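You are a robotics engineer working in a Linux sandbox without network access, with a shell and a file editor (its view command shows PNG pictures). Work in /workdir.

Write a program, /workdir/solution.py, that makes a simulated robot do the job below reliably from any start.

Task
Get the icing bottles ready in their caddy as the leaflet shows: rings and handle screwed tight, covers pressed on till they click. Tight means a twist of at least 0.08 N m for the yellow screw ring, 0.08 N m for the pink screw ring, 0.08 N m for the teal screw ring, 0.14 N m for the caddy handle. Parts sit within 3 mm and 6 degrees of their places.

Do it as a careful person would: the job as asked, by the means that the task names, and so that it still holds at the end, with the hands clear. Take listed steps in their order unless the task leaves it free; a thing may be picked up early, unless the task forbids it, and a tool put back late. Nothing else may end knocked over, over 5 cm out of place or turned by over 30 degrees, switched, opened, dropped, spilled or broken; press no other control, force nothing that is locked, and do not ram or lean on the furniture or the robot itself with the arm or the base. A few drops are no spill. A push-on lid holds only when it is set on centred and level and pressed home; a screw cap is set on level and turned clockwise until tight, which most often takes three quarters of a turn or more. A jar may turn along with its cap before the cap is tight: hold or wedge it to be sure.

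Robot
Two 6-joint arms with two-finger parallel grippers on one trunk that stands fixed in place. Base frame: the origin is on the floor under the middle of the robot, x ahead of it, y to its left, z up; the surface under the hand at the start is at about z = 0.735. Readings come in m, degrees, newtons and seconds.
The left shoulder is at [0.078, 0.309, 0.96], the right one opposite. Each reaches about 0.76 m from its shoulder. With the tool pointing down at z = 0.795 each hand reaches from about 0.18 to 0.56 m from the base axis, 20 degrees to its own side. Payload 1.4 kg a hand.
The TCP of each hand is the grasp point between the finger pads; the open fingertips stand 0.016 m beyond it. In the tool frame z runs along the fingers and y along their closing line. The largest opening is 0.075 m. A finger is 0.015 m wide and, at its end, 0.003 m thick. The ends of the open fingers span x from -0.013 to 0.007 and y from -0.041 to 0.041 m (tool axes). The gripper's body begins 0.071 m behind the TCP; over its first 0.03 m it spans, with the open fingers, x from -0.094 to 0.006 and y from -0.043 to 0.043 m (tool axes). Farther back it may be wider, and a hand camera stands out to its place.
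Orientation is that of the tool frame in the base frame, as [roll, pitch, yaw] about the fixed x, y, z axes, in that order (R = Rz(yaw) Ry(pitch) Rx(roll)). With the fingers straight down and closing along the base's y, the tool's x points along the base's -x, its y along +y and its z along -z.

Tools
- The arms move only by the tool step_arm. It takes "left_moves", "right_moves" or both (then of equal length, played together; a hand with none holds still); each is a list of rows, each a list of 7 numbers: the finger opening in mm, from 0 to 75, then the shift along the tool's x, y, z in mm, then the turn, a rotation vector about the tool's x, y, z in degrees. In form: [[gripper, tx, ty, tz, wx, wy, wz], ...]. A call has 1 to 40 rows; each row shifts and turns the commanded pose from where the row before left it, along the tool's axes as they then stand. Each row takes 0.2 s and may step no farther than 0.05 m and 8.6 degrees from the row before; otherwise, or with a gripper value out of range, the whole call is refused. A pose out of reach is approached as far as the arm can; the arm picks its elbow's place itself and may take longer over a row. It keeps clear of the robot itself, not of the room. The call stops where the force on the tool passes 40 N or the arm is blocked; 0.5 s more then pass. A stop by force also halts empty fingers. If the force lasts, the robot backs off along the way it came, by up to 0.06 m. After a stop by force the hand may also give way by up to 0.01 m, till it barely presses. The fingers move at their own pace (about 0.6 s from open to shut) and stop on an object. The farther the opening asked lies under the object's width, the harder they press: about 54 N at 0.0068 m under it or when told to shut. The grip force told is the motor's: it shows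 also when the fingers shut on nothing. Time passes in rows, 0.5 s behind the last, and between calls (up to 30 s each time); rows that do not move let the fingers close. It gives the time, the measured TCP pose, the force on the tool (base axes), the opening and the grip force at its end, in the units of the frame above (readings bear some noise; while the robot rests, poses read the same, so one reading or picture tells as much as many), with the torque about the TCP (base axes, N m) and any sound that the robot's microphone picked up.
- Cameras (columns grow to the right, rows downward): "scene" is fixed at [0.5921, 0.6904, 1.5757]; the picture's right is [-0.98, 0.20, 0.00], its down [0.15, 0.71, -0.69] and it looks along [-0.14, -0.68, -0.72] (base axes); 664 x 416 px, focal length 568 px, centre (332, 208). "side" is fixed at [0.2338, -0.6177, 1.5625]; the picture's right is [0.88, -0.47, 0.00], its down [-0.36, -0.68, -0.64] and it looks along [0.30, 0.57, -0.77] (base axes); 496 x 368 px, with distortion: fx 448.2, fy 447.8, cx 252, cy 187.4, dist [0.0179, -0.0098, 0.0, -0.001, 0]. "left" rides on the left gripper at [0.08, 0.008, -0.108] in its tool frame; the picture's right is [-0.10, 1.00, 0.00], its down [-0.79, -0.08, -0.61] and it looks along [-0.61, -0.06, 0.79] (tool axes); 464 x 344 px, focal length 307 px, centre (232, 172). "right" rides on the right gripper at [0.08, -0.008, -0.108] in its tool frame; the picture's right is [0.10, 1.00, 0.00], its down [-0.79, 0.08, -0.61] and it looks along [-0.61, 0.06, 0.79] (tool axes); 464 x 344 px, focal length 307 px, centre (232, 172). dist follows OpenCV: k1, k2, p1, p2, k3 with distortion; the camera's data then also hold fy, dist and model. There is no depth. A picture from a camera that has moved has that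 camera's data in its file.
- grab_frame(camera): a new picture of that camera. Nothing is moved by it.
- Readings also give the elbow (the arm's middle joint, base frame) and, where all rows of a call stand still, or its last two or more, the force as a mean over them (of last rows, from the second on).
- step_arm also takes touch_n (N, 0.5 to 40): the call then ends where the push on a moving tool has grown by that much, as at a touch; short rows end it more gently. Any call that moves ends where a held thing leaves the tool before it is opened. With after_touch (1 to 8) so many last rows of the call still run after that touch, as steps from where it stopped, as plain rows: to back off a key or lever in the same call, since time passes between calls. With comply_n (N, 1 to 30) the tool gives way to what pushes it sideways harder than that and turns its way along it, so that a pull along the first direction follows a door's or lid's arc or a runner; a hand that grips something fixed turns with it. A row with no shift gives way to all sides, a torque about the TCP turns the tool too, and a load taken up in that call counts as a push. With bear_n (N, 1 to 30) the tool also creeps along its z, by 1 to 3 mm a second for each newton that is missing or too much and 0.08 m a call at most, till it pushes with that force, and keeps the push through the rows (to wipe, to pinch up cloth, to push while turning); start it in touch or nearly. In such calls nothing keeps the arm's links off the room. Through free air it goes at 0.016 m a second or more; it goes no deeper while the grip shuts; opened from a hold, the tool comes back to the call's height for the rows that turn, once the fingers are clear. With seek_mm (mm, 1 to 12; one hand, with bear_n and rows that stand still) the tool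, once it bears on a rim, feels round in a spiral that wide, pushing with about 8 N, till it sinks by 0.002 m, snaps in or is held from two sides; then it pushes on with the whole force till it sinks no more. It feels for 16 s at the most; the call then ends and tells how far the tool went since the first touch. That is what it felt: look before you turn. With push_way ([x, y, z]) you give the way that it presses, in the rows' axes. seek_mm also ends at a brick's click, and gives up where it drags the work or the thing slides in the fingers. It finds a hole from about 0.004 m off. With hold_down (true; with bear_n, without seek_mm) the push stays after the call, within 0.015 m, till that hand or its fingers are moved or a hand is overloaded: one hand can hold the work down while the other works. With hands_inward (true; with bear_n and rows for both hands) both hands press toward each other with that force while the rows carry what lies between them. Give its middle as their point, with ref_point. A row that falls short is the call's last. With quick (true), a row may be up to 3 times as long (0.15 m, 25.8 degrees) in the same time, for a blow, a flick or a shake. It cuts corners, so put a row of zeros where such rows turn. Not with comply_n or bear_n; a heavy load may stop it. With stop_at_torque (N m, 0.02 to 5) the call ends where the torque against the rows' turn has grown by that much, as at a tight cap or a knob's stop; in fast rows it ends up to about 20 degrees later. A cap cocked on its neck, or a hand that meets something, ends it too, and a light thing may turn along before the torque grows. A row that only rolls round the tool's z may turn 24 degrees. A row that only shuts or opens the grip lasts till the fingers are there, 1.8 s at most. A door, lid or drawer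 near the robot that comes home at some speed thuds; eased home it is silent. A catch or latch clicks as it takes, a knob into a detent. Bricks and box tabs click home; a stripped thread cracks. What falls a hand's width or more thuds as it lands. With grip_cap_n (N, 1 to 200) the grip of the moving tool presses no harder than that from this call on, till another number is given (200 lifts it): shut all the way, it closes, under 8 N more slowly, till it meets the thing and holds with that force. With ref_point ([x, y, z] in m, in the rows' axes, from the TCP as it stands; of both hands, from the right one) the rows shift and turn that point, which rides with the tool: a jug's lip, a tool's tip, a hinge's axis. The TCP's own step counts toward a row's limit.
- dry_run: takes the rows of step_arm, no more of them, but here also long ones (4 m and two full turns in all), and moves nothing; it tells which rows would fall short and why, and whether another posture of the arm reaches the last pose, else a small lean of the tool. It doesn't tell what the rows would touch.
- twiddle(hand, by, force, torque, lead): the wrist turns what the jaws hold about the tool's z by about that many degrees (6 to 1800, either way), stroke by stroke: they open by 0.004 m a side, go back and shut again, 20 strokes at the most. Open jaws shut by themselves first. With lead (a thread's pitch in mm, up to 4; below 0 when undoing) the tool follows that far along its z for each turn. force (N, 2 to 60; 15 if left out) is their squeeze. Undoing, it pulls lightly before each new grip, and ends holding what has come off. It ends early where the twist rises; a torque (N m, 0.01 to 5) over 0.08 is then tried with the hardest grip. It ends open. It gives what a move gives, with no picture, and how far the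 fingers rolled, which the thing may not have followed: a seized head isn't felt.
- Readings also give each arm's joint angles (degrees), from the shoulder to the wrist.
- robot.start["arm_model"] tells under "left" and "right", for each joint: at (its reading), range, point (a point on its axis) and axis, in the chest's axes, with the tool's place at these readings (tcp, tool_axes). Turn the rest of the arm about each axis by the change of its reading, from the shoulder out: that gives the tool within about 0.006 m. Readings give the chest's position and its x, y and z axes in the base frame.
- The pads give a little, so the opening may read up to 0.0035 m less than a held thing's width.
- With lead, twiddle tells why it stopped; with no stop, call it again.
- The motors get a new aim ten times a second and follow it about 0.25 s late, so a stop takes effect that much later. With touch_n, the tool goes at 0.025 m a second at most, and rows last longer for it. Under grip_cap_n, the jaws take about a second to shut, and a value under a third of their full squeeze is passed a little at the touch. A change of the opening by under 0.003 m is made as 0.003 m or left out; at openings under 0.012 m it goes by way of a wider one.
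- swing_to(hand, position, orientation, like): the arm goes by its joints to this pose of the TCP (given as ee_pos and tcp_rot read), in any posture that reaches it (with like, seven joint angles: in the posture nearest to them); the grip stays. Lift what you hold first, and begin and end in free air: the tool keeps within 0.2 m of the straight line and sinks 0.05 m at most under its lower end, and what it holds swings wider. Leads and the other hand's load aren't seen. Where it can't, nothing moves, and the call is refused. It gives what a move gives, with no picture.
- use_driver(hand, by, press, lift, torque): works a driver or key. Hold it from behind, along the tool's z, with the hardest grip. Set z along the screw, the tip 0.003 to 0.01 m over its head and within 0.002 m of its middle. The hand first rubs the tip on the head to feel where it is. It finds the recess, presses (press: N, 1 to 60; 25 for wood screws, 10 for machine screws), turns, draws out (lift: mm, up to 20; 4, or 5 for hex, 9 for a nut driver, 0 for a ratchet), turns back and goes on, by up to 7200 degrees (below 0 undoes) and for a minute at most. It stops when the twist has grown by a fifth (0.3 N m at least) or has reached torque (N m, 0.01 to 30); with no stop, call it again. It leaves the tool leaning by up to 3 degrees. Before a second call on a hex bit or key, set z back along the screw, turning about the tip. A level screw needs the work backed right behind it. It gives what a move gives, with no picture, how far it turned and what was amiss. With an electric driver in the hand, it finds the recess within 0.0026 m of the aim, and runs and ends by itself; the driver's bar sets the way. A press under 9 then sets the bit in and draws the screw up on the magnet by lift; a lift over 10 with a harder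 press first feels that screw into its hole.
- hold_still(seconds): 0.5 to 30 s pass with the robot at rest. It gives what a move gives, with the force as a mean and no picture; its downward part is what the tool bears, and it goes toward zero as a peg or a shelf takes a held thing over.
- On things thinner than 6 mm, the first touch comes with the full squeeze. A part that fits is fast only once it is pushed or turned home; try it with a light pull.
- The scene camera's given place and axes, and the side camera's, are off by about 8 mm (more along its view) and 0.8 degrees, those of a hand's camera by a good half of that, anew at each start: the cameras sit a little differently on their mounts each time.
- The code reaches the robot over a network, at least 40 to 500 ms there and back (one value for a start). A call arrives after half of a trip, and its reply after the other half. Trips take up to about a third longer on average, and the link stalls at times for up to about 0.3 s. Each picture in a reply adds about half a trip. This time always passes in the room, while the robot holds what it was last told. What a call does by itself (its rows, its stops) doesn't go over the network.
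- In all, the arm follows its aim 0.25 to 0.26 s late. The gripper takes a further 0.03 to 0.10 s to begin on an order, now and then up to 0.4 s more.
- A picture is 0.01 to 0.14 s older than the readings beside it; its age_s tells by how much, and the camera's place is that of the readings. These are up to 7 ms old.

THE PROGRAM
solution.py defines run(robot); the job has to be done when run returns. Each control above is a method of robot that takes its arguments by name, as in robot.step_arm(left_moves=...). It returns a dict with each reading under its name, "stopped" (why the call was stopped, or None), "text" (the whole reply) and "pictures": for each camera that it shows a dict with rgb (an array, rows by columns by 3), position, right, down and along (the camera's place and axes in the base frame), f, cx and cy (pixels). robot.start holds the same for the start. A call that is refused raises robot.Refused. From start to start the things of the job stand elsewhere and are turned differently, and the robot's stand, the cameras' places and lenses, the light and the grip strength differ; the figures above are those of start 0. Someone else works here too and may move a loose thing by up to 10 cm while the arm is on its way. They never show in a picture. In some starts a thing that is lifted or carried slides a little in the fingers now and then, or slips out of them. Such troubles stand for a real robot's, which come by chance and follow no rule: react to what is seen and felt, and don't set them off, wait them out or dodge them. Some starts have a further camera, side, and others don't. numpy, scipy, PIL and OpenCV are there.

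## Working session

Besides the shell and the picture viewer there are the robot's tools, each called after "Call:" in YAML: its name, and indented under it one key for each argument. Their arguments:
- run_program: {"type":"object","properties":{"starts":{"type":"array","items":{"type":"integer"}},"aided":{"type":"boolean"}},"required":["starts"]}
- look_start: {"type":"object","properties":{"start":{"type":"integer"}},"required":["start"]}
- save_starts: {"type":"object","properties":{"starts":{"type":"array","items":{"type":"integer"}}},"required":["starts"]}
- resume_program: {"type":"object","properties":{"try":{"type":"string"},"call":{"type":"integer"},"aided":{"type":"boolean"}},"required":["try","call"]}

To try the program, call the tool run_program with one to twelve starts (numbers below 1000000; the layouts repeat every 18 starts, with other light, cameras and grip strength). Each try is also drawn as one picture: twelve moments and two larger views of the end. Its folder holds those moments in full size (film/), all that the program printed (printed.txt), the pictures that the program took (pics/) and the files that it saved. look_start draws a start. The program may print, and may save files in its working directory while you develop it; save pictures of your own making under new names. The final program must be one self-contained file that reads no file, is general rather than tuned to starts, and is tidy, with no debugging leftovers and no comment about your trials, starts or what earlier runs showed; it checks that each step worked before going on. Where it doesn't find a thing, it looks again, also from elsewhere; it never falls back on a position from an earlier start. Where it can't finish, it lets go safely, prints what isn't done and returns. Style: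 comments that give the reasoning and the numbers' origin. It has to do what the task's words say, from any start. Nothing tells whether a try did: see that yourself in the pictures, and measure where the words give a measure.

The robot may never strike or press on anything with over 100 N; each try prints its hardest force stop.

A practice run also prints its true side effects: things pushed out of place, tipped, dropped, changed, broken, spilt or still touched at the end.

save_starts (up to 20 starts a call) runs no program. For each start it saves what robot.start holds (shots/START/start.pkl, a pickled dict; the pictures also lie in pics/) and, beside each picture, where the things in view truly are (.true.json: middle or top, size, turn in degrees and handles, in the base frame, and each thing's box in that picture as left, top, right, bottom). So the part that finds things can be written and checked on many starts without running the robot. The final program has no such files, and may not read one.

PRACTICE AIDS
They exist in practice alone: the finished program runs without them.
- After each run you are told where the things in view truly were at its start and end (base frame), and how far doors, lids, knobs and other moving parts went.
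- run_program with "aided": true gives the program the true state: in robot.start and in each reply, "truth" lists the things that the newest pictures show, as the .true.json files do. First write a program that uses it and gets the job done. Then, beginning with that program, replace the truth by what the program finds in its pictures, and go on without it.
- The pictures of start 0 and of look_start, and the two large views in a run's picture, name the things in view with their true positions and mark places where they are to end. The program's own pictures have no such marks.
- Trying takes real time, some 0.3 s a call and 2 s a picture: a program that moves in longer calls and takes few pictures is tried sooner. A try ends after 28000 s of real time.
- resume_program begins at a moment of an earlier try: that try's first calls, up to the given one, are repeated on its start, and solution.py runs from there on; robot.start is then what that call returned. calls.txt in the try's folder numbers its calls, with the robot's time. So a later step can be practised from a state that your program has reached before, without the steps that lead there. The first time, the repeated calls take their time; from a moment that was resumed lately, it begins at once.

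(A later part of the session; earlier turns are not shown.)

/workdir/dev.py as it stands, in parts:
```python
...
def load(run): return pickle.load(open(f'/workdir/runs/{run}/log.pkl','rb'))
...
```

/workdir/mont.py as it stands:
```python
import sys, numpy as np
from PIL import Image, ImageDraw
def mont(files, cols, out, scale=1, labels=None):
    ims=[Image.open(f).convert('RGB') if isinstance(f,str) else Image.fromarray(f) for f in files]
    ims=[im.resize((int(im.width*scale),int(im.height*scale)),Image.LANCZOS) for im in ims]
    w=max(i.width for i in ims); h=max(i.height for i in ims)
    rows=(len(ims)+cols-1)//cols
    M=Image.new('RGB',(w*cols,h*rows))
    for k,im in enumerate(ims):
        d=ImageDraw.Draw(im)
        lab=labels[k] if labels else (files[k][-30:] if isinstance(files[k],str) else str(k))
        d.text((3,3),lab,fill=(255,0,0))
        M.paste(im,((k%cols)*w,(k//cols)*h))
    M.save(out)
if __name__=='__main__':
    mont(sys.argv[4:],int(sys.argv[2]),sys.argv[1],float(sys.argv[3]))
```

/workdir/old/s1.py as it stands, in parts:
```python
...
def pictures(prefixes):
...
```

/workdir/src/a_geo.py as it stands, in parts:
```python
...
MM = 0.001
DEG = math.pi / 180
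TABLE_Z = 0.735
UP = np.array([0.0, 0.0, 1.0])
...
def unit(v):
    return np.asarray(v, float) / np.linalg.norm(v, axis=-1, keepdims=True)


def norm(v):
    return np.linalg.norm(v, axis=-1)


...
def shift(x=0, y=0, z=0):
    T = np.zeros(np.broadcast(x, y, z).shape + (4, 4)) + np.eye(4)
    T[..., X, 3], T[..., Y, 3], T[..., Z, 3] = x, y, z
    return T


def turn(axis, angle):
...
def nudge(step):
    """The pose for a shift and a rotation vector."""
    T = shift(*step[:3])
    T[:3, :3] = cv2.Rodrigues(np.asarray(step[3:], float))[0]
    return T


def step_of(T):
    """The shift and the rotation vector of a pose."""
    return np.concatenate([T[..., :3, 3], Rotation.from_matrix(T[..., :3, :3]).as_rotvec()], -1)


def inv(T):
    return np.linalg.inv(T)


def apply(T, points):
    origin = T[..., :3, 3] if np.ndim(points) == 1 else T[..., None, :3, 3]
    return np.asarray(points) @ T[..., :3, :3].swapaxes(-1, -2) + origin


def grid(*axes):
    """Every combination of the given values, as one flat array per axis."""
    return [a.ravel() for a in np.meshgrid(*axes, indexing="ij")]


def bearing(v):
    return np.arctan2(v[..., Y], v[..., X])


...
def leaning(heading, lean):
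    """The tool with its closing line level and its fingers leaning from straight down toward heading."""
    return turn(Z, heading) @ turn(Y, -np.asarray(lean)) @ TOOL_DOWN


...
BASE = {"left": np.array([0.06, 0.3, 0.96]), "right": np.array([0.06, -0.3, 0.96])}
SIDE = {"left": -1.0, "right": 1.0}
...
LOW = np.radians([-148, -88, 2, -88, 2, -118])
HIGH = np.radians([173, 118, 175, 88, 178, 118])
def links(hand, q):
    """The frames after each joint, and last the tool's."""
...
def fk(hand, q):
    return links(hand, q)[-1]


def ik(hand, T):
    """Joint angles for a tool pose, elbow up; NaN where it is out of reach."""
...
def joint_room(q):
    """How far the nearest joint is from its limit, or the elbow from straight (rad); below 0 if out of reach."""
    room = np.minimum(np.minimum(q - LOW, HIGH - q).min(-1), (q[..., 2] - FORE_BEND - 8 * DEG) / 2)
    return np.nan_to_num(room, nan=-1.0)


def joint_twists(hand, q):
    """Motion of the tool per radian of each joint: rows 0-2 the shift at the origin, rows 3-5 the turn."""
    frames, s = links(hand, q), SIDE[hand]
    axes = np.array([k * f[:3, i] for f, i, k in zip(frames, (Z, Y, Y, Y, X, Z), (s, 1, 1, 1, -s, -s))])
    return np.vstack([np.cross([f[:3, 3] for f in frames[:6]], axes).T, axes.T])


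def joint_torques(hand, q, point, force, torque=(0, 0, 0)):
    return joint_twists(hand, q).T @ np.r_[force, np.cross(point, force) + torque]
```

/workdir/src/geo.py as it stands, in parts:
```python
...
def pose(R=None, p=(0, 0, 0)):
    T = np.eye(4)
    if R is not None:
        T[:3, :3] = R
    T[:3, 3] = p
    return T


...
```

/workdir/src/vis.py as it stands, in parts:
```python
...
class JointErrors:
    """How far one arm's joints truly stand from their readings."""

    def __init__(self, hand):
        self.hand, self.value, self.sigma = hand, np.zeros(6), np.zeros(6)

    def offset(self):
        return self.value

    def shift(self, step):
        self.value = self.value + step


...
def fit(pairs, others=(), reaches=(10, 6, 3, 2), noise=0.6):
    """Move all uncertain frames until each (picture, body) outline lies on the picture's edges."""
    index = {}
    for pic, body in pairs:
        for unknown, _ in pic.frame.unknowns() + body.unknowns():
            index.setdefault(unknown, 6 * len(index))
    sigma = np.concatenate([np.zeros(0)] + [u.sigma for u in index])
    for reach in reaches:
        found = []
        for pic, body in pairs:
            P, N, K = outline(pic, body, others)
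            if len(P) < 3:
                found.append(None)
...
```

```bash
cd /workdir && ls shots/0 shots/0/pics && python3 - <<'EOF'
import json,glob
for f in glob.glob('shots/0/**/*scene*.true.json',recursive=True):
    d=json.load(open(f)); 
    for t in (d if isinstance(d,list) else d.get('things',d)): print(t)
EOF
```

```text
shots/0:
pics
start.pkl

shots/0/pics:
000_left.json
000_left.png
000_left.true.json
000_right.json
000_right.png
000_right.true.json
000_scene.json
000_scene.png
000_scene.true.json
000_side.json
000_side.png
000_side.true.json
{'name': 'bottle caddy', 'centre': [0.49, 0.035, 0.756], 'size': [0.188, 0.191, 0.042], 'yaw': -90.0, 'tilt': 0, 'foot_top_z': [0.735, 0.777], 'box': [269, 213, 370, 300]}
{'name': 'yellow icing bottle', 'centre': [0.538, 0.289, 0.786], 'size': [0.044, 0.044, 0.102], 'yaw': -37.0, 'tilt': 0, 'foot_top_z': [0.735, 0.837], 'box': [301, 348, 337, 402]}
{'name': 'piping nozzle', 'centre': [0.662, -0.21, 0.752], 'size': [0.022, 0.021, 0.034], 'yaw': 56.0, 'tilt': 0, 'foot_top_z': [0.735, 0.769], 'box': [215, 172, 226, 188]}
{'name': 'pink icing bottle', 'centre': [0.642, 0.082, 0.786], 'size': [0.044, 0.044, 0.102], 'yaw': 37.0, 'tilt': 0, 'foot_top_z': [0.735, 0.837], 'box': [221, 254, 258, 305]}
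{'name': 'piping nozzle', 'centre': [0.633, 0.207, 0.752], 'size': [0.022, 0.021, 0.034], 'yaw': 69.0, 'tilt': 0, 'foot_top_z': [0.735, 0.769], 'box': [248, 340, 261, 358]}
{'name': 'teal icing bottle', 'centre': [0.454, 0.198, 0.786], 'size': [0.044, 0.044, 0.102], 'yaw': 18.0, 'tilt': 0, 'foot_top_z': [0.735, 0.837], 'box': [342, 292, 376, 343]}
{'name': 'piping nozzle', 'centre': [0.712, -0.297, 0.752], 'size': [0.022, 0.021, 0.034], 'yaw': 48.0, 'tilt': 0, 'foot_top_z': [0.735, 0.769], 'box': [190, 149, 200, 164]}
{'name': 'nozzle brush', 'centre': [0.391, 0.295, 0.796], 'size': [0.012, 0.012, 0.112], 'yaw': -90.0, 'tilt': 0, 'foot_top_z': [0.74, 0.852], 'box': [407, 335, 420, 368]}
{'name': 'yellow screw ring', 'centre': [0.597, -0.165, 0.743], 'size': [0.033, 0.033, 0.016], 'yaw': -16.0, 'tilt': 0, 'foot_top_z': [0.735, 0.751], 'box': [244, 184, 261, 200]}
{'name': 'nozzle cover', 'centre': [0.351, -0.11, 0.746], 'size': [0.025, 0.024, 0.031], 'yaw': 19.0, 'tilt': 97, 'foot_top_z': [0.733, 0.76], 'box': [365, 185, 381, 201]}
{'name': 'pink screw ring', 'centre': [0.394, -0.316, 0.743], 'size': [0.033, 0.033, 0.016], 'yaw': -30.0, 'tilt': 0, 'foot_top_z': [0.735, 0.751], 'box': [325, 128, 339, 142]}
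{'name': 'nozzle cover', 'centre': [0.421, -0.244, 0.746], 'size': [0.025, 0.024, 0.031], 'yaw': 32.0, 'tilt': 97, 'foot_top_z': [0.733, 0.76], 'box': [320, 149, 335, 163]}
{'name': 'teal screw ring', 'centre': [0.433, -0.163, 0.743], 'size': [0.033, 0.033, 0.016], 'yaw': -159.0, 'tilt': 0, 'foot_top_z': [0.735, 0.751], 'box': [321, 174, 337, 190]}
{'name': 'nozzle cover', 'centre': [0.485, -0.286, 0.746], 'size': [0.025, 0.024, 0.031], 'yaw': 154.0, 'tilt': 97, 'foot_top_z': [0.733, 0.76], 'box': [290, 138, 303, 154]}
{'name': 'caddy handle', 'centre': [0.307, 0.151, 0.746], 'size': [0.03, 0.03, 0.163], 'yaw': -128.0, 'tilt': 87, 'foot_top_z': [0.724, 0.768], 'box': [386, 273, 466, 299]}
{'name': 'white guide ring', 'centre': [0.385, -0.42, 0.743], 'size': [0.05, 0.05, 0.016], 'yaw': -90.0, 'tilt': 0, 'foot_top_z': [0.735, 0.751], 'box': [317, 100, 337, 117]}
```

```bash
cd /workdir && rm src/geo.py src/vis.py src/spy.py && cat > src/b_vis.py <<'EOF'
# ---------------------------------------------------------------- shapes, frames and fitting them to pictures

class Piece:
    """A bit of a part (corners in mm): a convex solid, a flat rim that faces one way, or an open line.

    look tells what lies inside its outline: "any", "dark" (darker than outside), a colour, or None if it only hides.
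    """

    def __init__(self, corners, look, facing=None, line=False):
        self.corners, self.look, self.facing, self.line = np.asarray(corners, float) * MM, look, facing, line
        self.middle = self.corners.mean(0)
        self.radius = norm(self.corners - self.middle).max()
        solid = facing is None and not line
        self.planes = np.unique(ConvexHull(self.corners).equations.round(5), axis=0) if solid else None


def lathe(profile, n=32, at=(0, 0)):
    angles = np.arange(n) * 2 * math.pi / n
    return [(at[0] + r * math.cos(a), at[1] + r * math.sin(a), z) for r, z in profile for a in angles]


def octagons(profile, at=(0, 0)):
    return [(at[0] + sx * a, at[1] + sy * b, z) for half, cut, z in profile for sx in (-1, 1) for sy in (-1, 1)
            for a, b in ((half, half - cut), (half - cut, half))]


class Frame:
    """A pose relative to a parent, and how far it may be off."""

    def __init__(self, local, parent=None, shape=(), mm=0, deg=0):
        self.local, self.parent, self.shape = local, parent, shape
        self.expect(mm, deg)

    def expect(self, mm=0, deg=0):
        """Let fits move the frame by about so much, along and about its own axes, from where it is now."""
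        self.prior = self.local
        self.sigma = np.r_[np.broadcast_to(mm, 3) * MM, np.broadcast_to(deg, 3) * DEG]

    @property
    def T(self):
        return self.local if self.parent is None else self.parent.T @ self.local

    def unknowns(self):
        """What can move this frame, each with the motion (shift at the origin, turn) that its six numbers give."""
        found = self.parent.unknowns() if self.parent else []
        if self.sigma.any():
            T = self.T
            R = T[:3, :3]
            found.append((self, np.block([[R, np.cross(T[:3, 3], R.T).T], [np.zeros((3, 3)), R]])))
        return found

    def offset(self):
        return step_of(inv(self.prior) @ self.local)

    def correct(self, step):
        self.local = self.local @ nudge(step)


class JointErrors:
    """How far one arm's joints truly stand from their readings."""

    def __init__(self, hand):
        self.hand, self.value, self.sigma = hand, np.zeros(6), np.zeros(6)

    def offset(self):
        return self.value

    def correct(self, step):
        self.value = self.value + step


class Posture:
    """The tool's pose at given joint readings; it can be a frame's parent."""

    def __init__(self, errors, q):
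        self.errors, self.q, self.known = errors, q, None

    @property
    def T(self):
        if self.known is not self.errors.value:
            self.known = self.errors.value
            self.tool = fk(self.errors.hand, self.q + self.known)
        return self.tool

    def unknowns(self):
        e = self.errors
        return [(e, joint_twists(e.hand, self.q + e.value))] if e.sigma.any() else []


class Picture:
    def __init__(self, data, frame, hiders=(), gain=(1, 1, 1)):
        self.frame, self.hiders, self.gain = frame, list(hiders), np.float32(gain)
        self.f = data["f"]
        self.centre = np.array([data["cx"], data["cy"]]) - 0.5
        self.rgb = cv2.GaussianBlur(np.asarray(data["rgb"], np.uint8), (0, 0), 0.6)
        self.size = np.array(self.rgb.shape[1::-1])

    @property
    def eye(self):
        return self.frame.T[:3, 3]

    def project(self, points):
        Q = apply(inv(self.frame.T), points)
        return Q[..., :2] / np.maximum(Q[..., 2:], MM) * self.f + self.centre, Q[..., 2]

    def ray(self, uv):
        xy = (np.asarray(uv, float) - self.centre) / self.f
        return np.concatenate([xy, np.ones(xy.shape[:-1] + (1,))], -1) @ self.frame.T[:3, :3].T

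    def on_level(self, uv, z):
        way = self.ray(uv)
        return self.eye + way * ((z - self.eye[Z]) / way[..., Z:])

    def sample(self, uv):
        return pick(self.rgb, uv) * self.gain


def pick(image, uv):
    uv = uv.astype(np.float32)
    return cv2.remap(image, uv[..., 0], uv[..., 1], cv2.INTER_LINEAR, borderMode=cv2.BORDER_REPLICATE).astype(np.float32)


def hidden_by(piece, eye, points, grow):
    """Which of the sight lines from the eye to the points (in the piece's frame) pass through the piece."""
    length = norm(points - eye)
    way = (points - eye) / length[:, None]
    along = np.clip(way @ (piece.middle - eye), 0, length)
    near = norm(eye + way * along[:, None] - piece.middle) < piece.radius + grow
    hidden = np.zeros(len(points), bool)
    if near.any():
        normals = piece.planes[:, :3]
        slope = way[near] @ normals.T
        cut = (grow - normals @ eye - piece.planes[:, 3]) / np.where(np.abs(slope) < 1e-9, 1e-9, slope)
        enter = np.where(slope < 0, cut, 0).max(1).clip(0)
        leave = np.where(slope >= 0, cut, np.inf).min(1)
        hidden[near] = enter < np.minimum(leave, length[near] - MM - 3 * max(grow, 0))
    return hidden


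def in_sight(pic, points, others):
    """Which points lie in the picture with none of the other bodies before them."""
    uv, depth = pic.project(points)
    keep = (depth > 0.01) & (uv > 3).all(1) & (uv < pic.size - 4).all(1)
    camera = pic.eye
    for other in others:
        into = inv(other.T)
        eye = apply(into, camera)
        for piece in other.shape:
            if piece.planes is not None and keep.any():
                keep[keep] = ~hidden_by(piece, eye, apply(into, points[keep]), 1.2 * MM)
    return keep


def outline(pic, body, others=(), spacing=2.0):
    """Visible outline points of a body in its own frame, their outward normals in the picture, their piece numbers."""
    T = body.T
    eye = apply(inv(T), pic.eye)
    P, N, K = [np.zeros((0, 3))], [np.zeros((0, 2))], [np.zeros(0, int)]
    for k, piece in enumerate(body.shape):
        if piece.look is None or piece.facing is not None and unit(eye - piece.middle) @ piece.facing < 0.15:
            continue
        uv, depth = pic.project(apply(T, piece.corners))
        if depth.min() < 0.01 or (uv.max(0) < 0).any() or (uv.min(0) > pic.size).any():
            continue
        if piece.line:
            a = np.arange(len(uv) - 1)
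            b = a + 1
        else:
            a = cv2.convexHull(uv.astype(np.float32), returnPoints=False).ravel()
            b = np.roll(a, -1)
        edge = uv[b] - uv[a]
        length = norm(edge) + 1e-9
        run = np.r_[0, np.cumsum(length)]
        s = np.arange(spacing / 2, run[-1], max(spacing, run[-1] / 160))
        i = np.searchsorted(run, s) - 1
        t = ((s - run[i]) / length[i])[:, None]
        t = t * depth[a[i], None] / (t * depth[a[i], None] + (1 - t) * depth[b[i], None])
        points = piece.corners[a[i]] * (1 - t) + piece.corners[b[i]] * t
        seen = np.ones(len(s), bool)
        # A rim lies in its body's surface, so it is tested a little above that.
        probe = points if piece.facing is None else points + piece.facing * 1.5 * MM
        for own in body.shape:
            if own is not piece and own.planes is not None and not piece.line:
                seen &= ~hidden_by(own, eye, probe, -0.1 * MM)
        P.append(points[seen])
        N.append((np.column_stack([edge[i, 1], -edge[i, 0]]) / length[i, None])[seen])
        K.append(np.full(seen.sum(), k))
    P, N, K = np.vstack(P), np.vstack(N), np.concatenate(K)
    keep = in_sight(pic, apply(T, P), [other for other in list(others) + pic.hiders if other is not body])
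    return P[keep], N[keep], K[keep]


def edges_near(pic, body, uv, N, K, reach):
    """Along each outline normal, in half pixels: where the picture has edges, and how much each is like the part's."""
    s = np.arange(-reach - 2.5, reach + 2.6, 0.5)
    line = uv[:, None] + N[:, None] * s[None, :, None]
    across = np.column_stack([N[:, 1], -N[:, 0]])[:, None]
    colour = sum(pic.sample(line + across * k) for k in (-1, 0, 1)) / 3
    change = (colour[:, 2:] - colour[:, :-2])[:, 4:-4]
    slope = norm(change)
    contrast = slope / (colour.mean(2)[:, 5:-5] + 40)
    # Wood grain and noise stay under a contrast of about 0.07.
    weight = contrast ** 2 / (contrast ** 2 + 0.07 ** 2) * (0.7 + 0.5 * np.minimum(contrast, 0.6))
    looks = np.array([piece.look for piece in body.shape])[K]
    for look in set(looks):
        rows = looks == look
        if look == "dark":
            weight[rows] *= change[rows].sum(2) > 0
        elif look != "any":
            like = likeness(colour[rows], look)
            weight[rows] *= 0.1 + 0.9 * np.clip(like[:, :-10] - 0.8 * like[:, 10:], 0, 1)
    before, here, after = slope[:, :-2], slope[:, 1:-1], slope[:, 2:]
    fraction = np.clip(0.5 * (before - after) / np.minimum(before - 2 * here + after, -1e-9), -1, 1)
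    return s[6:-6] + 0.5 * fraction, ((here >= before) & (here > after)) * weight[:, 1:-1]


def fit(pairs, others=(), reaches=(10, 6, 3, 2)):
    """Move all uncertain frames until each (picture, body) outline lies on the picture's edges.

    Edges are looked for within each reach (pixels) in turn. Returns for each pair how well each point is borne out, 0 to 1.
    """
    index = {}
    for pic, body in pairs:
        for unknown, _ in pic.frame.unknowns() + body.unknowns():
            index.setdefault(unknown, 6 * len(index))
    sigma = np.concatenate([np.zeros(0)] + [unknown.sigma for unknown in index])
    support = [np.zeros(0)] * len(pairs)
    for reach in reaches:
        seen = []
        for i, (pic, body) in enumerate(pairs):
            P, N, K = outline(pic, body, others)
            support[i] = np.zeros(0)
            if len(P) >= 3:
                uv = pic.project(apply(body.T, P))[0]
                seen.append((i, P, N, uv) + edges_near(pic, body, uv, N, K, reach + 1))
        for width in np.maximum(reach * np.array([0.6, 0.4, 0.3]), 0.6):
            H, pulls = np.eye(len(sigma)), np.zeros(len(sigma))
            for i, P, N, first_uv, at, score in seen:
                pic, body = pairs[i]
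                points = apply(body.T, P)
                uv, depth = pic.project(points)
                miss = at - ((uv - first_uv) * N).sum(1)[:, None]
                like = score / (1 + (miss / width) ** 2) ** 2
                best = np.arange(len(like)), like.argmax(1)
                support[i] = like[best]
                rate = np.column_stack([N, -(N * (uv - pic.centre)).sum(1) / pic.f]) * (pic.f / depth)[:, None]
                rate = rate @ pic.frame.T[:3, :3].T
                rate = np.hstack([rate, np.cross(points, rate)])
                moves = np.zeros((6, len(sigma)))
                for sign, frame in ((1, body), (-1, pic.frame)):
                    for unknown, twists in frame.unknowns():
                        moves[:, index[unknown]:index[unknown] + 6] += sign * twists
                moves *= sigma
                # Neighbouring points share their errors, so four of them count as one.
                weight = support[i] / (4 * max(0.6, width / 2) ** 2)
                H += moves.T @ (rate.T @ (rate * weight[:, None])) @ moves
                pulls += moves.T @ (rate.T @ (weight * miss[best]))
            if index:
                off = np.concatenate([unknown.offset() for unknown in index]) / np.where(sigma > 0, sigma, np.inf)
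                step = np.linalg.solve(H, pulls - off) * sigma
                for unknown, k in index.items():
                    unknown.correct(step[k:k + 6])
    return support


EOF
cat > src/c_arm.py <<'EOF'
# ---------------------------------------------------------------- the hand

FULL_OPENING = 75 * MM
# A finger's outline as (x, thickness, z) in the tool's axes, mm, measured in the hand cameras' pictures.
FINGER_EDGE = [(-56.2, 2.7, -40), (-39.4, 1.55, -22), (-18, 0.1, 1.9), (-4.85, 0, 15.9), (6, 0, 16), (6, 2.8, 16),
               (6.1, 7.55, -11), (6.3, 23.25, -49)]
FINGER_TIP = [(x, t, z) for xs, thick, z in (((-5, 6), 2.8, 16), ((-29.5, 6), 7.6, -11)) for x in xs for t in (0, thick)]
FINGER_ROOT = FINGER_TIP[4:] + [(6.3, 23.5, -49), (-66, 2, -49)] + [(x, t, -72) for x in (-94, 6.3) for t in (0, 23.5)]
PALM = Piece([(x, y, z) for x in (-94, 7) for y in (-48, 48) for z in (-61, -100)], None)


def hand_shape(opening):
    shape = [PALM]
    for s in (1, -1):
        edge, tip, root = ((np.array(points) + (0, opening / MM / 2, 0)) * (1, s, 1)
                           for points in (FINGER_EDGE[::s], FINGER_TIP, FINGER_ROOT))
        shape += [Piece(edge, "dark", line=True), Piece(tip, None), Piece(root, None)]
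    return shape


def camera_mount(hand):
    along = unit([-0.6093, 0.0595 * SIDE[hand], 0.7907])
    right = unit(np.cross(along, UP))
    T = shift(0.08, -0.008 * SIDE[hand], -0.108)
    T[:3, :3] = np.column_stack([right, np.cross(along, right), along])
    return T


# For keeping clear of things the hand is a set of balls (x, y, z, radius). A finger is filled row by row:
# (z, x of its back edge, thickness). The palm, wrist and camera are drawn a few mm larger than they are.
FINGER_BALLS = MM * np.array([
    (x, thick / 2, z, thick / 2)
    for z, back, thick in ((14.6, -5, 2.8), (9, -11.5, 4), (2, -18, 5.2), (-5, -24, 6.4), (-12, -30, 8), (-22, -39, 12),
                           (-35, -51, 17.5), (-49, -68, 23))
    for x in np.linspace(6 - thick / 2, back + thick / 2, math.ceil((6 - back - thick) / max(8.2, 1.2 * thick)) + 1)])
BODY_BALLS = MM * np.array(
    [(x, y, -81, 23) for x in (-74, -44, -14) for y in (-28, 0, 28)]
    + [(x, y, z, 12) for x in (-84, -4) for y in (-38, 38) for z in (-71, -90)]
    + [(-44, 0, z, 36) for z in (-120, -155, -190)]
    + [(x, 0, -120, 14) for x in (10, 35, 60)] + [(87, y, -117, 14) for y in (-7, 7)])


def finger_balls(opening):
    return np.vstack([(FINGER_BALLS + (0, opening / 2, 0, 0)) * (1, s, 1, 1) for s in (1, -1)])


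def carried(T, balls):
    points = apply(T, balls[:, :3])
    return np.concatenate([points, np.broadcast_to(balls[:, 3:], points.shape[:-1] + (1,))], -1)


def arm_balls(hand, q):
    """Balls that cover the arm from the elbow to the palm."""
    frames = links(hand, q)
    forearm = np.array([(x, 0, 0.06, 0.045) for x in (0.02, 0.08, 0.135, 0.19, 0.245)])
    wrist = np.array([(0, 0, -0.04, 0.04), (0, 0, -0.074, 0.04)])
    return np.concatenate([carried(frames[2], forearm), carried(frames[3], wrist), carried(frames[6], BODY_BALLS)], -2)


# ---------------------------------------------------------------- moving one arm

# Friction lets each joint rest anywhere within a band about its command; a moving joint trails at the band's edge.
BAND = np.radians([0.4, 1.5, 1.05, 1.45, 1.3, 1.0])
BAND_MIDDLE = np.radians([0, -0.35, 0, -0.3, 0, 0])
# Behind the motor, whose angle is read, each link has some play and sags under its weight (rad per N m).
PLAY = np.radians([0.16, 0.07, 0.01, 0.09, 0.15, 0.15])
SAG = np.radians([0, 0.07, 0.15, 0.45, 0, 0])
LINK_WEIGHTS = ((1, 13.7, (0, 0, 0.13)), (2, 9.8, (0.12, 0, 0.05)), (3, 4.4, (0, 0, -0.05)), (4, 3.9, (0, 0, -0.01)),
                (5, 5.9, (-0.005, 0, -0.08)))
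STIFFNESS = np.array([80.0, 80, 80, 10, 10, 10])
ROW_SHIFT, ROW_TURN = 45 * MM, 8.2 * DEG


def sag(hand, q):
    frames, twists = links(hand, q), joint_twists(hand, q)
    torque = np.zeros(6)
    for k, weight, centre in LINK_WEIGHTS:
        torque[:k + 1] += (twists.T @ np.r_[-UP, np.cross(apply(frames[k], centre), -UP)])[:k + 1] * weight
    return SAG * torque


def paced(hand, path, speed=1.0):
    """One posture a row along a path, starting gently and ending slowly so that no joint coasts past its aim."""
    steps = step_of(inv(fk(hand, path[:-1])) @ fk(hand, path[1:]))
    rows = np.max([norm(steps[:, :3]) / ROW_SHIFT, norm(steps[:, 3:]) / ROW_TURN, np.abs(np.diff(path, axis=0)).max(1) / (10 * DEG)], 0)
    run = np.r_[0, np.cumsum(rows + 1e-9)]
    for n in range(1, 400):
        k = np.arange(n)
        strides = np.minimum(0.9 * speed, np.minimum(0.3 * 2.0 ** np.minimum(k, 9), 0.08 * 2.3 ** np.minimum(k[::-1], 9)))
        if strides.sum() >= run[-1]:
            break
    at = np.cumsum(strides) / strides.sum() * run[-1]
    return np.column_stack([np.interp(at, run, joint) for joint in path.T])


class Arm:
    """One arm, steered by its joints. q is always the true posture as well as it is known, not the reading."""

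    def __init__(self, robot, hand):
        self.robot, self.hand = robot, hand
        self.errors = JointErrors(hand)
        self.mount = camera_mount(hand)
        self.gain = np.ones(3)
        self.lag = np.array([BAND_MIDDLE - BAND, BAND_MIDDLE + BAND])
        self.way, self.play = np.zeros(6), np.zeros(6)
        self.opening = FULL_OPENING
        self.fix = np.eye(4)
        self.load = None
        self.take_in(robot.start)
        self.command = self.read

    def take_in(self, reply, turning_points=None):
        """Note a reply's readings. turning_points: the reading and the play where each joint last reversed."""
        self.reply, self.width = reply, reply[self.hand + "_width"]
        T = shift(*reply[self.hand + "_ee_pos"])
        T[:3, :3] = Rotation.from_euler("xyz", reply[self.hand + "_tcp_rot"], degrees=True).as_matrix()
        self.read = ik(self.hand, T)
        if turning_points is not None:
            self.play = np.clip(turning_points[1] - (self.read - turning_points[0]), -PLAY, PLAY)
        self.posture = Posture(self.errors, self.read + self.play + sag(self.hand, self.read))
        self.tool = Frame(self.fix, self.posture, hand_shape(self.width), mm=1.0, deg=0.15)
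        if self.load:
            self.load.parent = self.tool

    @property
    def q(self):
        return self.posture.q + self.errors.value

    @property
    def T(self):
        return self.tool.T

    def joints_for(self, T):
        return ik(self.hand, T @ inv(self.tool.local))

    def send(self, commands, **options):
        """Turn commanded postures into step_arm rows."""
        rows, here = [], fk(self.hand, self.command)
        for goal in fk(self.hand, np.array(commands)):
            step = step_of(inv(here) @ goal)
            for left in range(max(1, math.ceil(max(norm(step[:3]) / 0.049, norm(step[3:]) / (8.5 * DEG)))), 0, -1):
                step = step_of(inv(here) @ goal) / left
                rows.append([self.opening / MM] + (step[:3] / MM).tolist() + (step[3:] / DEG).tolist())
                here = here @ nudge(step)
        self.command = commands[-1]
        for first in range(0, len(rows), 40):
            reply = self.robot.step_arm(**{self.hand + "_moves": rows[first:first + 40]}, **options)
            if reply["stopped"] or "out of reach" in reply["text"]:
                self.command = None
                break
        return reply

    def drive(self, postures, push=None, learn=False, rest=2, **options):
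        """Go through true postures, one a row, each joint commanded ahead by its lag. push: joint torques to bear."""
        self.fix = self.tool.local
        yielding = np.zeros(6) if push is None else push / STIFFNESS
        q, read, play, way = self.q, self.read, self.play, self.way
        turning_points, asked, commands = np.array([read, play]), np.zeros(6, bool), []
        for goal in postures:
            # Reversing a joint costs more error than a twentieth of a degree gains.
            asked = (goal - q) * np.where(way == 0, np.sign(goal - q), way) > 0
            asked |= np.abs(goal - q) > 0.05 * DEG
            new_way = np.where(asked, np.sign(goal - q), way)
            turning_points = np.where(new_way != way, [read, play], turning_points)
            way, q, play = new_way, np.where(asked, goal, q), np.where(asked, -PLAY * new_way, play)
            read = q - self.errors.value - sag(self.hand, q) - play
            lag = np.where(way > 0, self.lag[1], np.where(way < 0, self.lag[0], BAND_MIDDLE))
            commands.append(np.clip(read + lag + yielding, LOW + DEG, HIGH - DEG))
        self.way = way
        reply = self.send(commands + commands[-1:] * rest, **options)
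        self.take_in(reply, turning_points)
        if self.command is None:
            self.command = self.read + lag
        elif learn:
            short = np.where(asked, np.clip(read - self.read, -0.6 * DEG, 0.6 * DEG), 0)
            self.lag += short * np.where(np.array([way < 0, way > 0]), 1, 0)
        return reply

    def swing(self, q):
        """Go to a posture in free air by an absolute command, after which the commanded pose is known exactly."""
        T = fk(self.hand, q)
        orientation = Rotation.from_matrix(T[:3, :3]).as_euler("xyz", degrees=True)
        reply = self.robot.swing_to(hand=self.hand, position=T[:3, 3].tolist(), orientation=orientation.tolist(),
                                    like=np.degrees(np.insert(q, 2, 0)).tolist())
        self.command, self.way = q, np.sign(q - self.read)
        self.take_in(reply, (self.read, self.play))

    def line(self, T):
        """The postures on the straight way to a tool pose."""
        step = step_of(inv(self.T) @ T)
        n = math.ceil(max(norm(step[:3]) / (10 * MM), norm(step[3:]) / (3 * DEG), 1))
        return self.joints_for(np.array([self.T @ nudge(step * k / n) for k in range(n + 1)]))

    def set_fingers(self, opening, **options):
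        self.fix, self.opening = self.tool.local, opening
        self.take_in(self.send([self.command] * 3, **options), (self.read, self.play))

    def snap(self):
        data = self.robot.grab_frame(camera=self.hand)["pictures"][self.hand]
        return Picture(data, Frame(self.mount, self.tool), [self.tool], self.gain)


EOF
cat > src/d_room.py <<'EOF'
# ---------------------------------------------------------------- keeping clear of things

FAR = 0.05


def gap_to_posts(balls, posts):
    """The least gap, up to FAR, between each set of balls and the posts.

    A post is a prism on the table over a line with a margin round it: (x0, y0, x1, y1, margin, z of its top).
    """
    x, y, z, radius = balls.reshape(-1, 4).T
    gap = np.full(len(x), FAR)
    for x0, y0, x1, y1, margin, top in posts:
        ex, ey = x1 - x0, y1 - y0
        span = margin + radius + FAR
        near = np.nonzero((z - radius < top + FAR) & (np.abs(x - x0 - ex / 2) < span + abs(ex) / 2)
                          & (np.abs(y - y0 - ey / 2) < span + abs(ey) / 2))[0]
        dx, dy, above = x[near] - x0, y[near] - y0, z[near] - top
        t = np.clip((dx * ex + dy * ey) / (ex * ex + ey * ey + 1e-12), 0, 1)
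        beside = np.hypot(dx - t * ex, dy - t * ey) - margin
        distance = np.where((beside > 0) & (above > 0), np.hypot(beside, above), np.maximum(beside, above))
        gap[near] = np.minimum(gap[near], distance - radius[near])
    return gap.reshape(balls.shape[:-1]).min(-1)


def height(balls):
    return (balls[..., Z] - balls[..., 3]).min(-1) - TABLE_Z


# The robot's own stand: the slab that carries the arms, and the post behind its middle.
STAND = [(0.07, -0.36, 0.07, 0.36, 0.1, 0.89), (0, -0.05, 0, 0.05, 0.1, 2.0)]


def clearance(hand, q, opening, posts, load=None):
    """For each posture the least gap between the arm, with its load, and the posts or the table.

    The fingertips may come close to the table: that only counts if they are within 1.5 mm of it.
    """
    T = fk(hand, q)
    bulk, fingers = arm_balls(hand, q), carried(T, finger_balls(opening))
    if load is not None:
        bulk = np.concatenate([bulk, carried(T, load)], -2)
    gap = np.minimum(gap_to_posts(np.concatenate([bulk, fingers], -2), list(posts) + STAND), height(bulk) + 4 * MM)
    return np.where(height(fingers) < 1.5 * MM, -FAR, gap)


def gap_between(balls, fixed):
    gap = np.full(balls.shape[:-2], np.inf)
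    for ball in fixed:
        gap = np.minimum(gap, (norm(balls[..., :3] - ball[:3]) - balls[..., 3]).min(-1) - ball[3])
    return gap


def between(a, b):
    return np.linspace(a, b, math.ceil(np.abs(b - a).max() / (2 * DEG)) + 2)


def raised(hand, q, level):
    """The postures that lift the tool straight up to a level, drawn in toward the shoulder where reach runs out."""
    T, path = fk(hand, q), [q]
    need = min(joint_room(q), 4 * DEG) - DEG
    inward = unit((BASE[hand] - T[:3, 3]) * (1, 1, 0)) * np.arange(0, 0.03, 0.002)[:, None]
    count = math.ceil((level - T[Z, 3]) / 0.01)
    for rise in [(level - T[Z, 3]) / max(count, 1)] * count:
        options = shift(inward[:, X], inward[:, Y], rise) @ T
        postures = ik(hand, options)
        good = np.nonzero(joint_room(postures) >= need)[0]
        if not len(good):
            break
        T = options[good[0]]
        path.append(postures[good[0]])
    return np.array(path)


EOF
cat > src/spy.py <<'EOF'
import pickle as _pk, traceback as _tb, time as _time, os as _os
class Spy:
    """development only: logs every call"""
    def __init__(s,robot):
        s._r=robot; s.start=robot.start; s.Refused=robot.Refused; s._f=open('log.pkl','wb'); s.n=0; s._put('start',{},robot.start)
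    def _put(s,name,k,r):
        r=dict(r); r['cpu']=_time.process_time(); r['n']=s.n
        if 'pictures' in r: r['pictures']={c:{a:b for a,b in d.items() if a!='rgb'} for c,d in r['pictures'].items()}
        _pk.dump((name,k,r),s._f); s._f.flush()
    def note(s,tag,data=None): _pk.dump(('note',tag,data),s._f)
    def __getattr__(s,name):
        f=getattr(s._r,name)
        def call(**k):
            try: r=f(**k)
            except s.Refused as e:
                _pk.dump(('refused',name,(k,str(e))),s._f); raise
            s.n+=1; s._put(name,k,r); return r
        return call
EOF
cat > src/exp3.py <<'EOF'
def likeness(c,look): return np.ones(c.shape[:-1])
HOME={h:ik(h,shift(0.27,-0.42*SIDE[h],1.02)@leaning(-SIDE[h]*0.5,0)) for h in BASE}
def views(hand,target,posts,opening,row,dists,other):
    az,ze,d=grid(np.arange(0,360,15)*DEG,np.arange(-10,86,8)*DEG,dists)
    M=camera_mount(hand); ray=M[:3,:3]@unit([0,(row-172)/307,1]); off=math.atan2(-ray[0],ray[2])
    R=leaning(az,ze-off); T=R.copy(); T[:,:3,3]=target-apply(R,ray)*d[:,None]-apply(R,M[:3,3])
    q=ik(hand,T); ok=joint_room(q)>5*DEG
    q,az,ze,d,T=q[ok],az[ok],ze[ok],d[ok],T[ok]
    ok=(clearance(hand,q,opening,posts)>0.045)&(gap_between(arm_balls(hand,q),other)>0.08)
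    return q[ok],az[ok],ze[ok],d[ok],T[ok]
def travel(a,goal,posts,need=0.04):
    top=max(a.T[2,3],fk(a.hand,goal)[2,3])
    for level in [0]+list(top+np.arange(0,0.25,0.04)):
        up,down=raised(a.hand,a.q,level),raised(a.hand,goal,level)
        mid=between(up[-1],down[-1])
        if clearance(a.hand,mid,a.opening,posts).min()>=need: break
    else: print('no route'); return False
    rows=np.vstack([paced(a.hand,leg) for leg in (up,mid,down[::-1]) if len(leg)>1])
    a.drive(rows); a.robot.note('travel',(a.hand,goal,a.command,a.read,a.way,a.q))
    return True
def main(robot):
    tr=robot.start['truth']; rng=np.random.default_rng(int(abs(robot.start['left_ee_pos'][0])*1e4))
    A={h:Arm(robot,h) for h in BASE}
    for h,a in A.items():
        a.set_fingers(0.075); robot.note('first',(h,a.command,a.read))
        a.swing(HOME[h]); robot.note('swing',(h,a.command,a.read,a.reply['text']))
    cad=[np.array(t['centre']) for t in tr if t['name']=='bottle caddy'][0]
    blind=[(0.5,-1,0.5,1,0.4,0.88),(0.95,-1,0.95,1,0.25,1.1),(0.2,-0.68,0.6,-0.68,0.2,0.94)]
    for h,a in A.items():
        o=A['left' if h=='right' else 'right']; other=arm_balls(o.hand,o.q); s=-SIDE[h]
        robot.note('snap',('mount',h)); a.snap()
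        a.set_fingers(0.0)
        ys=(0.36,0.1) if h=='left' else (-0.38,-0.13)
        for x,y in [(0.3,ys[0]),(0.47,ys[0]),(0.66,ys[0]),(0.66,ys[1]),(0.47,ys[1]),(0.3,ys[1])]:
            q,az,ze,d,T=views(h,np.array([x,y,TABLE_Z]),blind,0,125,np.arange(0.26,0.56,0.02),other)
            if not len(q): print('no view',h,x,y); continue
            cost=d/np.cos(ze)**0.7+0.02*np.abs(q-a.q).max(1)
            k=cost.argmin(); travel(a,q[k],blind); robot.note('snap',('survey',h,a.posture.q,a.width)); a.snap()
        q,az,ze,d,T=views(h,cad,blind,0,100,np.arange(0.24,0.45,0.03),other)
        chosen=[]
        for i in range(7):
            cost=d*3-(np.min([np.abs(q-c).sum(1) for c in chosen],0) if chosen else -ze*2)*0.7+np.maximum(ze-55*DEG,0)*4
            chosen.append(q[cost.argmin()])
        while chosen:
            c=chosen.pop(int(np.argmin([np.abs(c-a.q).max() for c in chosen])))
            travel(a,c,blind); robot.note('snap',('caddy',h,a.posture.q,a.width)); a.snap()
        # servo trials
        for i in range(7):
            for _ in range(1000):
                p=np.array([rng.uniform(0.3,0.62),s*rng.uniform(-0.05,0.35),0.92]); rad=bearing(p-BASE[h])
                T=shift(*p)@leaning(rad+rng.uniform(-0.8,0.8),rng.uniform(0,60)*DEG); q=ik(h,T); q2=ik(h,shift(0,0,0.05)@T)
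                if min(joint_room(q),joint_room(q2))>5*DEG and clearance(h,q,0,blind)>0.03: break
            travel(a,q2,blind)
            for dz in (30,20,13,8,4,2,0):
                G=shift(*(rng.normal(size=2)*MM*(1 if 4<=dz<=20 else 0)),dz*MM)@T
                if 4<=dz<=20: T=shift(0,0,-dz*MM)@G
                r0,lag0=a.read,a.lag.copy(); a.drive(paced(h,a.line(G)),learn=True)
                robot.note('servo',(h,a.joints_for(G),a.command,a.read,a.way,a.q,r0,lag0,G[:3,3]-a.T[:3,3],dz))
            a.set_fingers(0.0); robot.note('creep',(h,a.read))
        # press trial at the freest spot
        posts=[(*t['centre'][:2],*t['centre'][:2],0.085 if 'handle' in t['name'] or 'brush' in t['name'] else t['size'][0]*0.7,t['foot_top_z'][1]) for t in tr]+blind[1:]
        bx=[t['centre'] for t in tr if 'brush' in t['name']][0]
        for lean in (10,40):
            x,y,hd=grid(np.arange(bx[0]-0.08,bx[0]+0.28,0.02),np.arange(bx[1]-0.62,bx[1]+0.04,0.02),[-0.5,0,0.5])
            T=shift(x,y,TABLE_Z+0.025)@leaning(bearing(np.column_stack([x,y])-BASE[h][:2])+hd,lean*DEG); q=ik(h,T); ok=(joint_room(q)>8*DEG)&(s*y>-0.05); T,q=T[ok],q[ok]
            if not len(q): continue
            wide=[(*p[:4],p[4]+0.03,p[5]+0.02) for p in posts]
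            c=gap_to_posts(np.concatenate([arm_balls(h,q),carried(T,finger_balls(0))],-2),wide); k=c.argmax()
            if c[k]<0.005: print('no spot',h,lean,c[k]); continue
            T=T[k]
            if not travel(a,ik(h,shift(0,0,0.05)@T),wide,0.02): continue
            for dz in range(30,-60,-6):
                G=shift(0,0,dz*MM)@T; a.drive(paced(h,a.line(G)),learn=dz>=24)
                robot.note('down',(h,dz,a.command,a.read,a.way,a.T[:3,3],a.reply[h+'_contact_force'],a.reply[h+'_wrist_torque']))
                if a.T[2,3]-G[2,3]>0.007: break
            q0=a.joints_for(shift(0,0,-0.003)@a.T); p0=a.T[:3,3]
            for F in (0,4,8,12,16,20,25,12,0):
                a.drive([q0],push=joint_torques(h,q0,p0,-UP*F))
                robot.note('press',(h,F,a.command,a.read,a.way,a.T[:3,3],a.reply[h+'_contact_force'],a.reply[h+'_wrist_torque'],a.reply['stopped']))
                if abs(a.reply[h+'_contact_force'][2])>28 or a.reply['stopped']: break
            a.drive(paced(h,a.line(shift(0,0,0.06)@T)))
        travel(a,HOME[h],wide,0.02)
def run(robot):
    try: main(Spy(robot))
    except Exception: _tb.print_exc()
EOF
cat src/a_geo.py src/b_vis.py src/c_arm.py src/d_room.py src/spy.py src/exp3.py > solution.py
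cat > dev.py <<'EOF'
import pickle,sys,json,glob,os
os.environ.setdefault('OMP_NUM_THREADS','1')
import numpy as np, cv2
from PIL import Image
from mont import mont
np.set_printoptions(precision=3,suppress=True,linewidth=170)
def lib(*names):
    g={'__name__':'sol'}
    for f in sorted(glob.glob('/workdir/src/[a-z]_*.py'))+['/workdir/src/%s.py'%n for n in names]: exec(compile(open(f).read(),f,'exec'),g)
    return g
def load(run):
    out=[]
    with open(f'/workdir/runs/{run}/log.pkl','rb') as f:
        try:
            while True: out.append(pickle.load(f))
        except (EOFError,pickle.UnpicklingError): pass
    return out
def with_rgb(run,r):
    r=dict(r); r['pictures']={c:dict(d,rgb=np.array(Image.open('/workdir/runs/%s/pics/%03d_%s.png'%(run,r['n'],c)).convert('RGB'))) for c,d in r.get('pictures',{}).items()}
    return r
def runs(n): return sorted((os.path.basename(p) for p in glob.glob('/workdir/runs/%03d_*'%n)),key=lambda s:int(s.split('start')[1]))
def overlay(G,pic,bodies,others=(),box=None,out=640,flip=True,gamma=1.0,focus=None,pad=24):
    pts=[];foc=[]
    for b in bodies:
        P,N,K=G['outline'](pic,b,others)
        if len(P):
            pts.append(pic.project(G['apply'](b.T,P))[0])
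            if focus is None or b in focus: foc.append(pts[-1])
    pts=np.vstack(pts) if pts else np.zeros((0,2))
    if box=='auto' and foc:
        foc=np.vstack(foc); lo,hi=foc.min(0),foc.max(0); m=(lo+hi)/2; w=max(hi-lo)+pad; box=(m[0]-w/2,m[1]-w/2,w,w)
    if box is None or box=='auto': box=(0,0,*pic.size)
    s=out/box[2]
    M=np.array([[s,0,-box[0]*s],[0,s,-box[1]*s]])
    im=cv2.warpAffine(np.ascontiguousarray((255*(pic.rgb/255.)**gamma).astype('uint8')),M,(out,int(box[3]*s)),flags=cv2.INTER_CUBIC)
    for p in pts:
        q=(p-box[:2])*s
        if np.abs(q).max()<5000: cv2.circle(im,(int(q[0]*16),int(q[1]*16)),12,(255,0,0),-1,cv2.LINE_AA,4)
    return np.ascontiguousarray(im[::-1,::-1]) if flip else im
EOF
cat > fake.py <<'EOF'
"""a crude stand-in for the robot, to catch coding errors"""
from dev import *
class Fake:
    class Refused(Exception): pass
    def __init__(s,G,start):
        s.G=G; s.start=pickle.load(open(f'/workdir/shots/{start}/start.pkl','rb')); s.start['truth']=json.load(open(f'/workdir/shots/{start}/pics/000_scene.true.json'))
        s.r=dict(s.start); s.cmd={}; s.t=0; s.n=0
        for h in('left','right'):
            T=G['shift'](*s.r[h+'_ee_pos']); T[:3,:3]=G['Rotation'].from_euler('xyz',s.r[h+'_tcp_rot'],degrees=True).as_matrix(); s.cmd[h]=T
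        s.q={h:G['ik'](h,T) for h,T in s.cmd.items()}
    def note(s,*a): pass
    def upd(s,h):
        G=s.G; c=G['ik'](h,s.cmd[h])-G['BAND_MIDDLE']; assert np.isfinite(c).all()
        s.q[h]=np.clip(s.q[h],c-G['BAND']*1.05,c+G['BAND']*1.05); T=G['fk'](h,s.q[h]); s.r[h+'_ee_pos']=T[:3,3]; s.r[h+'_tcp_rot']=G['Rotation'].from_matrix(T[:3,:3]).as_euler('xyz',degrees=True)
    def step_arm(s,**k):
        s.n+=1
        for h in s.cmd:
            for row in k.get(h+'_moves',[]):
                row=np.array(row); assert np.linalg.norm(row[1:4])<=50 and np.linalg.norm(row[4:])<=8.6,row
                s.cmd[h]=s.cmd[h]@s.G['nudge'](np.r_[row[1:4]/1000,np.radians(row[4:])]); s.upd(h); s.r[h+'_width']=row[0]/1000; s.t+=0.2
        s.t+=0.7; return dict(s.r)
    def swing_to(s,hand,position,orientation,like=None):
        T=s.G['shift'](*position); T[:3,:3]=s.G['Rotation'].from_euler('xyz',orientation,degrees=True).as_matrix(); s.cmd[hand]=T; s.upd(hand); return dict(s.r)
    def grab_frame(s,camera): return dict(s.start)
if __name__=='__main__':
    G=lib('spy','exp3'); import time
    for st in (0,7,13):
        t=time.time(); f=Fake(G,st); G['main'](f); print(f.n,f.t,time.time()-t)
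EOF
python3 fake.py
```

```text
Traceback (most recent call last):
  File "/workdir/fake.py", line 28, in <module>
    t=time.time(); f=Fake(G,st); G['main'](f); print(f.n,f.t,time.time()-t)
                                 ~~~~~~~~~^^^
  File "/workdir/src/exp3.py", line 27, in main
    cad=[np.array(t['centre']) for t in tr if t['name']=='bottle caddy'][0]
                                              ~^^^^^^^^
TypeError: string indices must be integers, not 'str'
```

```bash
cd /workdir && python3 -c "
import json;d=json.load(open('shots/0/pics/000_scene.true.json'));print(d.keys())" && sed -i "s#000_scene.true.json'))#000_scene.true.json'))['things']#" fake.py && python3 fake.py
```

```text
dict_keys(['time_s', 'things'])Traceback (most recent call last):
  File "/workdir/fake.py", line 28, in <module>
    t=time.time(); f=Fake(G,st); G['main'](f); print(f.n,f.t,time.time()-t)
                                 ~~~~~~~~~^^^
  File "/workdir/src/exp3.py", line 53, in main
    travel(a,q2,blind)
    ~~~~~~^^^^^^^^^^^^
  File "/workdir/src/exp3.py", line 14, in travel
    up,down=raised(a.hand,a.q,level),raised(a.hand,goal,level)
                                     ~~~~~~^^^^^^^^^^^^^^^^^^^
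  File "/workdir/src/d_room.py", line 63, in raised
    count = math.ceil((level - T[Z, 3]) / 0.01)
ValueError: cannot convert float NaN to integer
```

```bash
cd /workdir && sed -i 's/s\*rng.uniform(-0.05,0.35),0.92\]/s*rng.uniform(-0.05,0.35),0.935]/' src/exp3.py && python3 fake.py && cat src/a_geo.py src/b_vis.py src/c_arm.py src/d_room.py src/spy.py src/exp3.py > solution.py
```

```text
262 505.59999999998536 2.008500576019287
no spot left 10 -0.008081140149449018
no spot left 40 0.0034861712610599963
210 414.99999999998903 1.743818759918213
no spot left 10 -0.001085927410675677
no spot left 40 0.0016022718841668324
210 410.1999999999893 1.716949224472046
```

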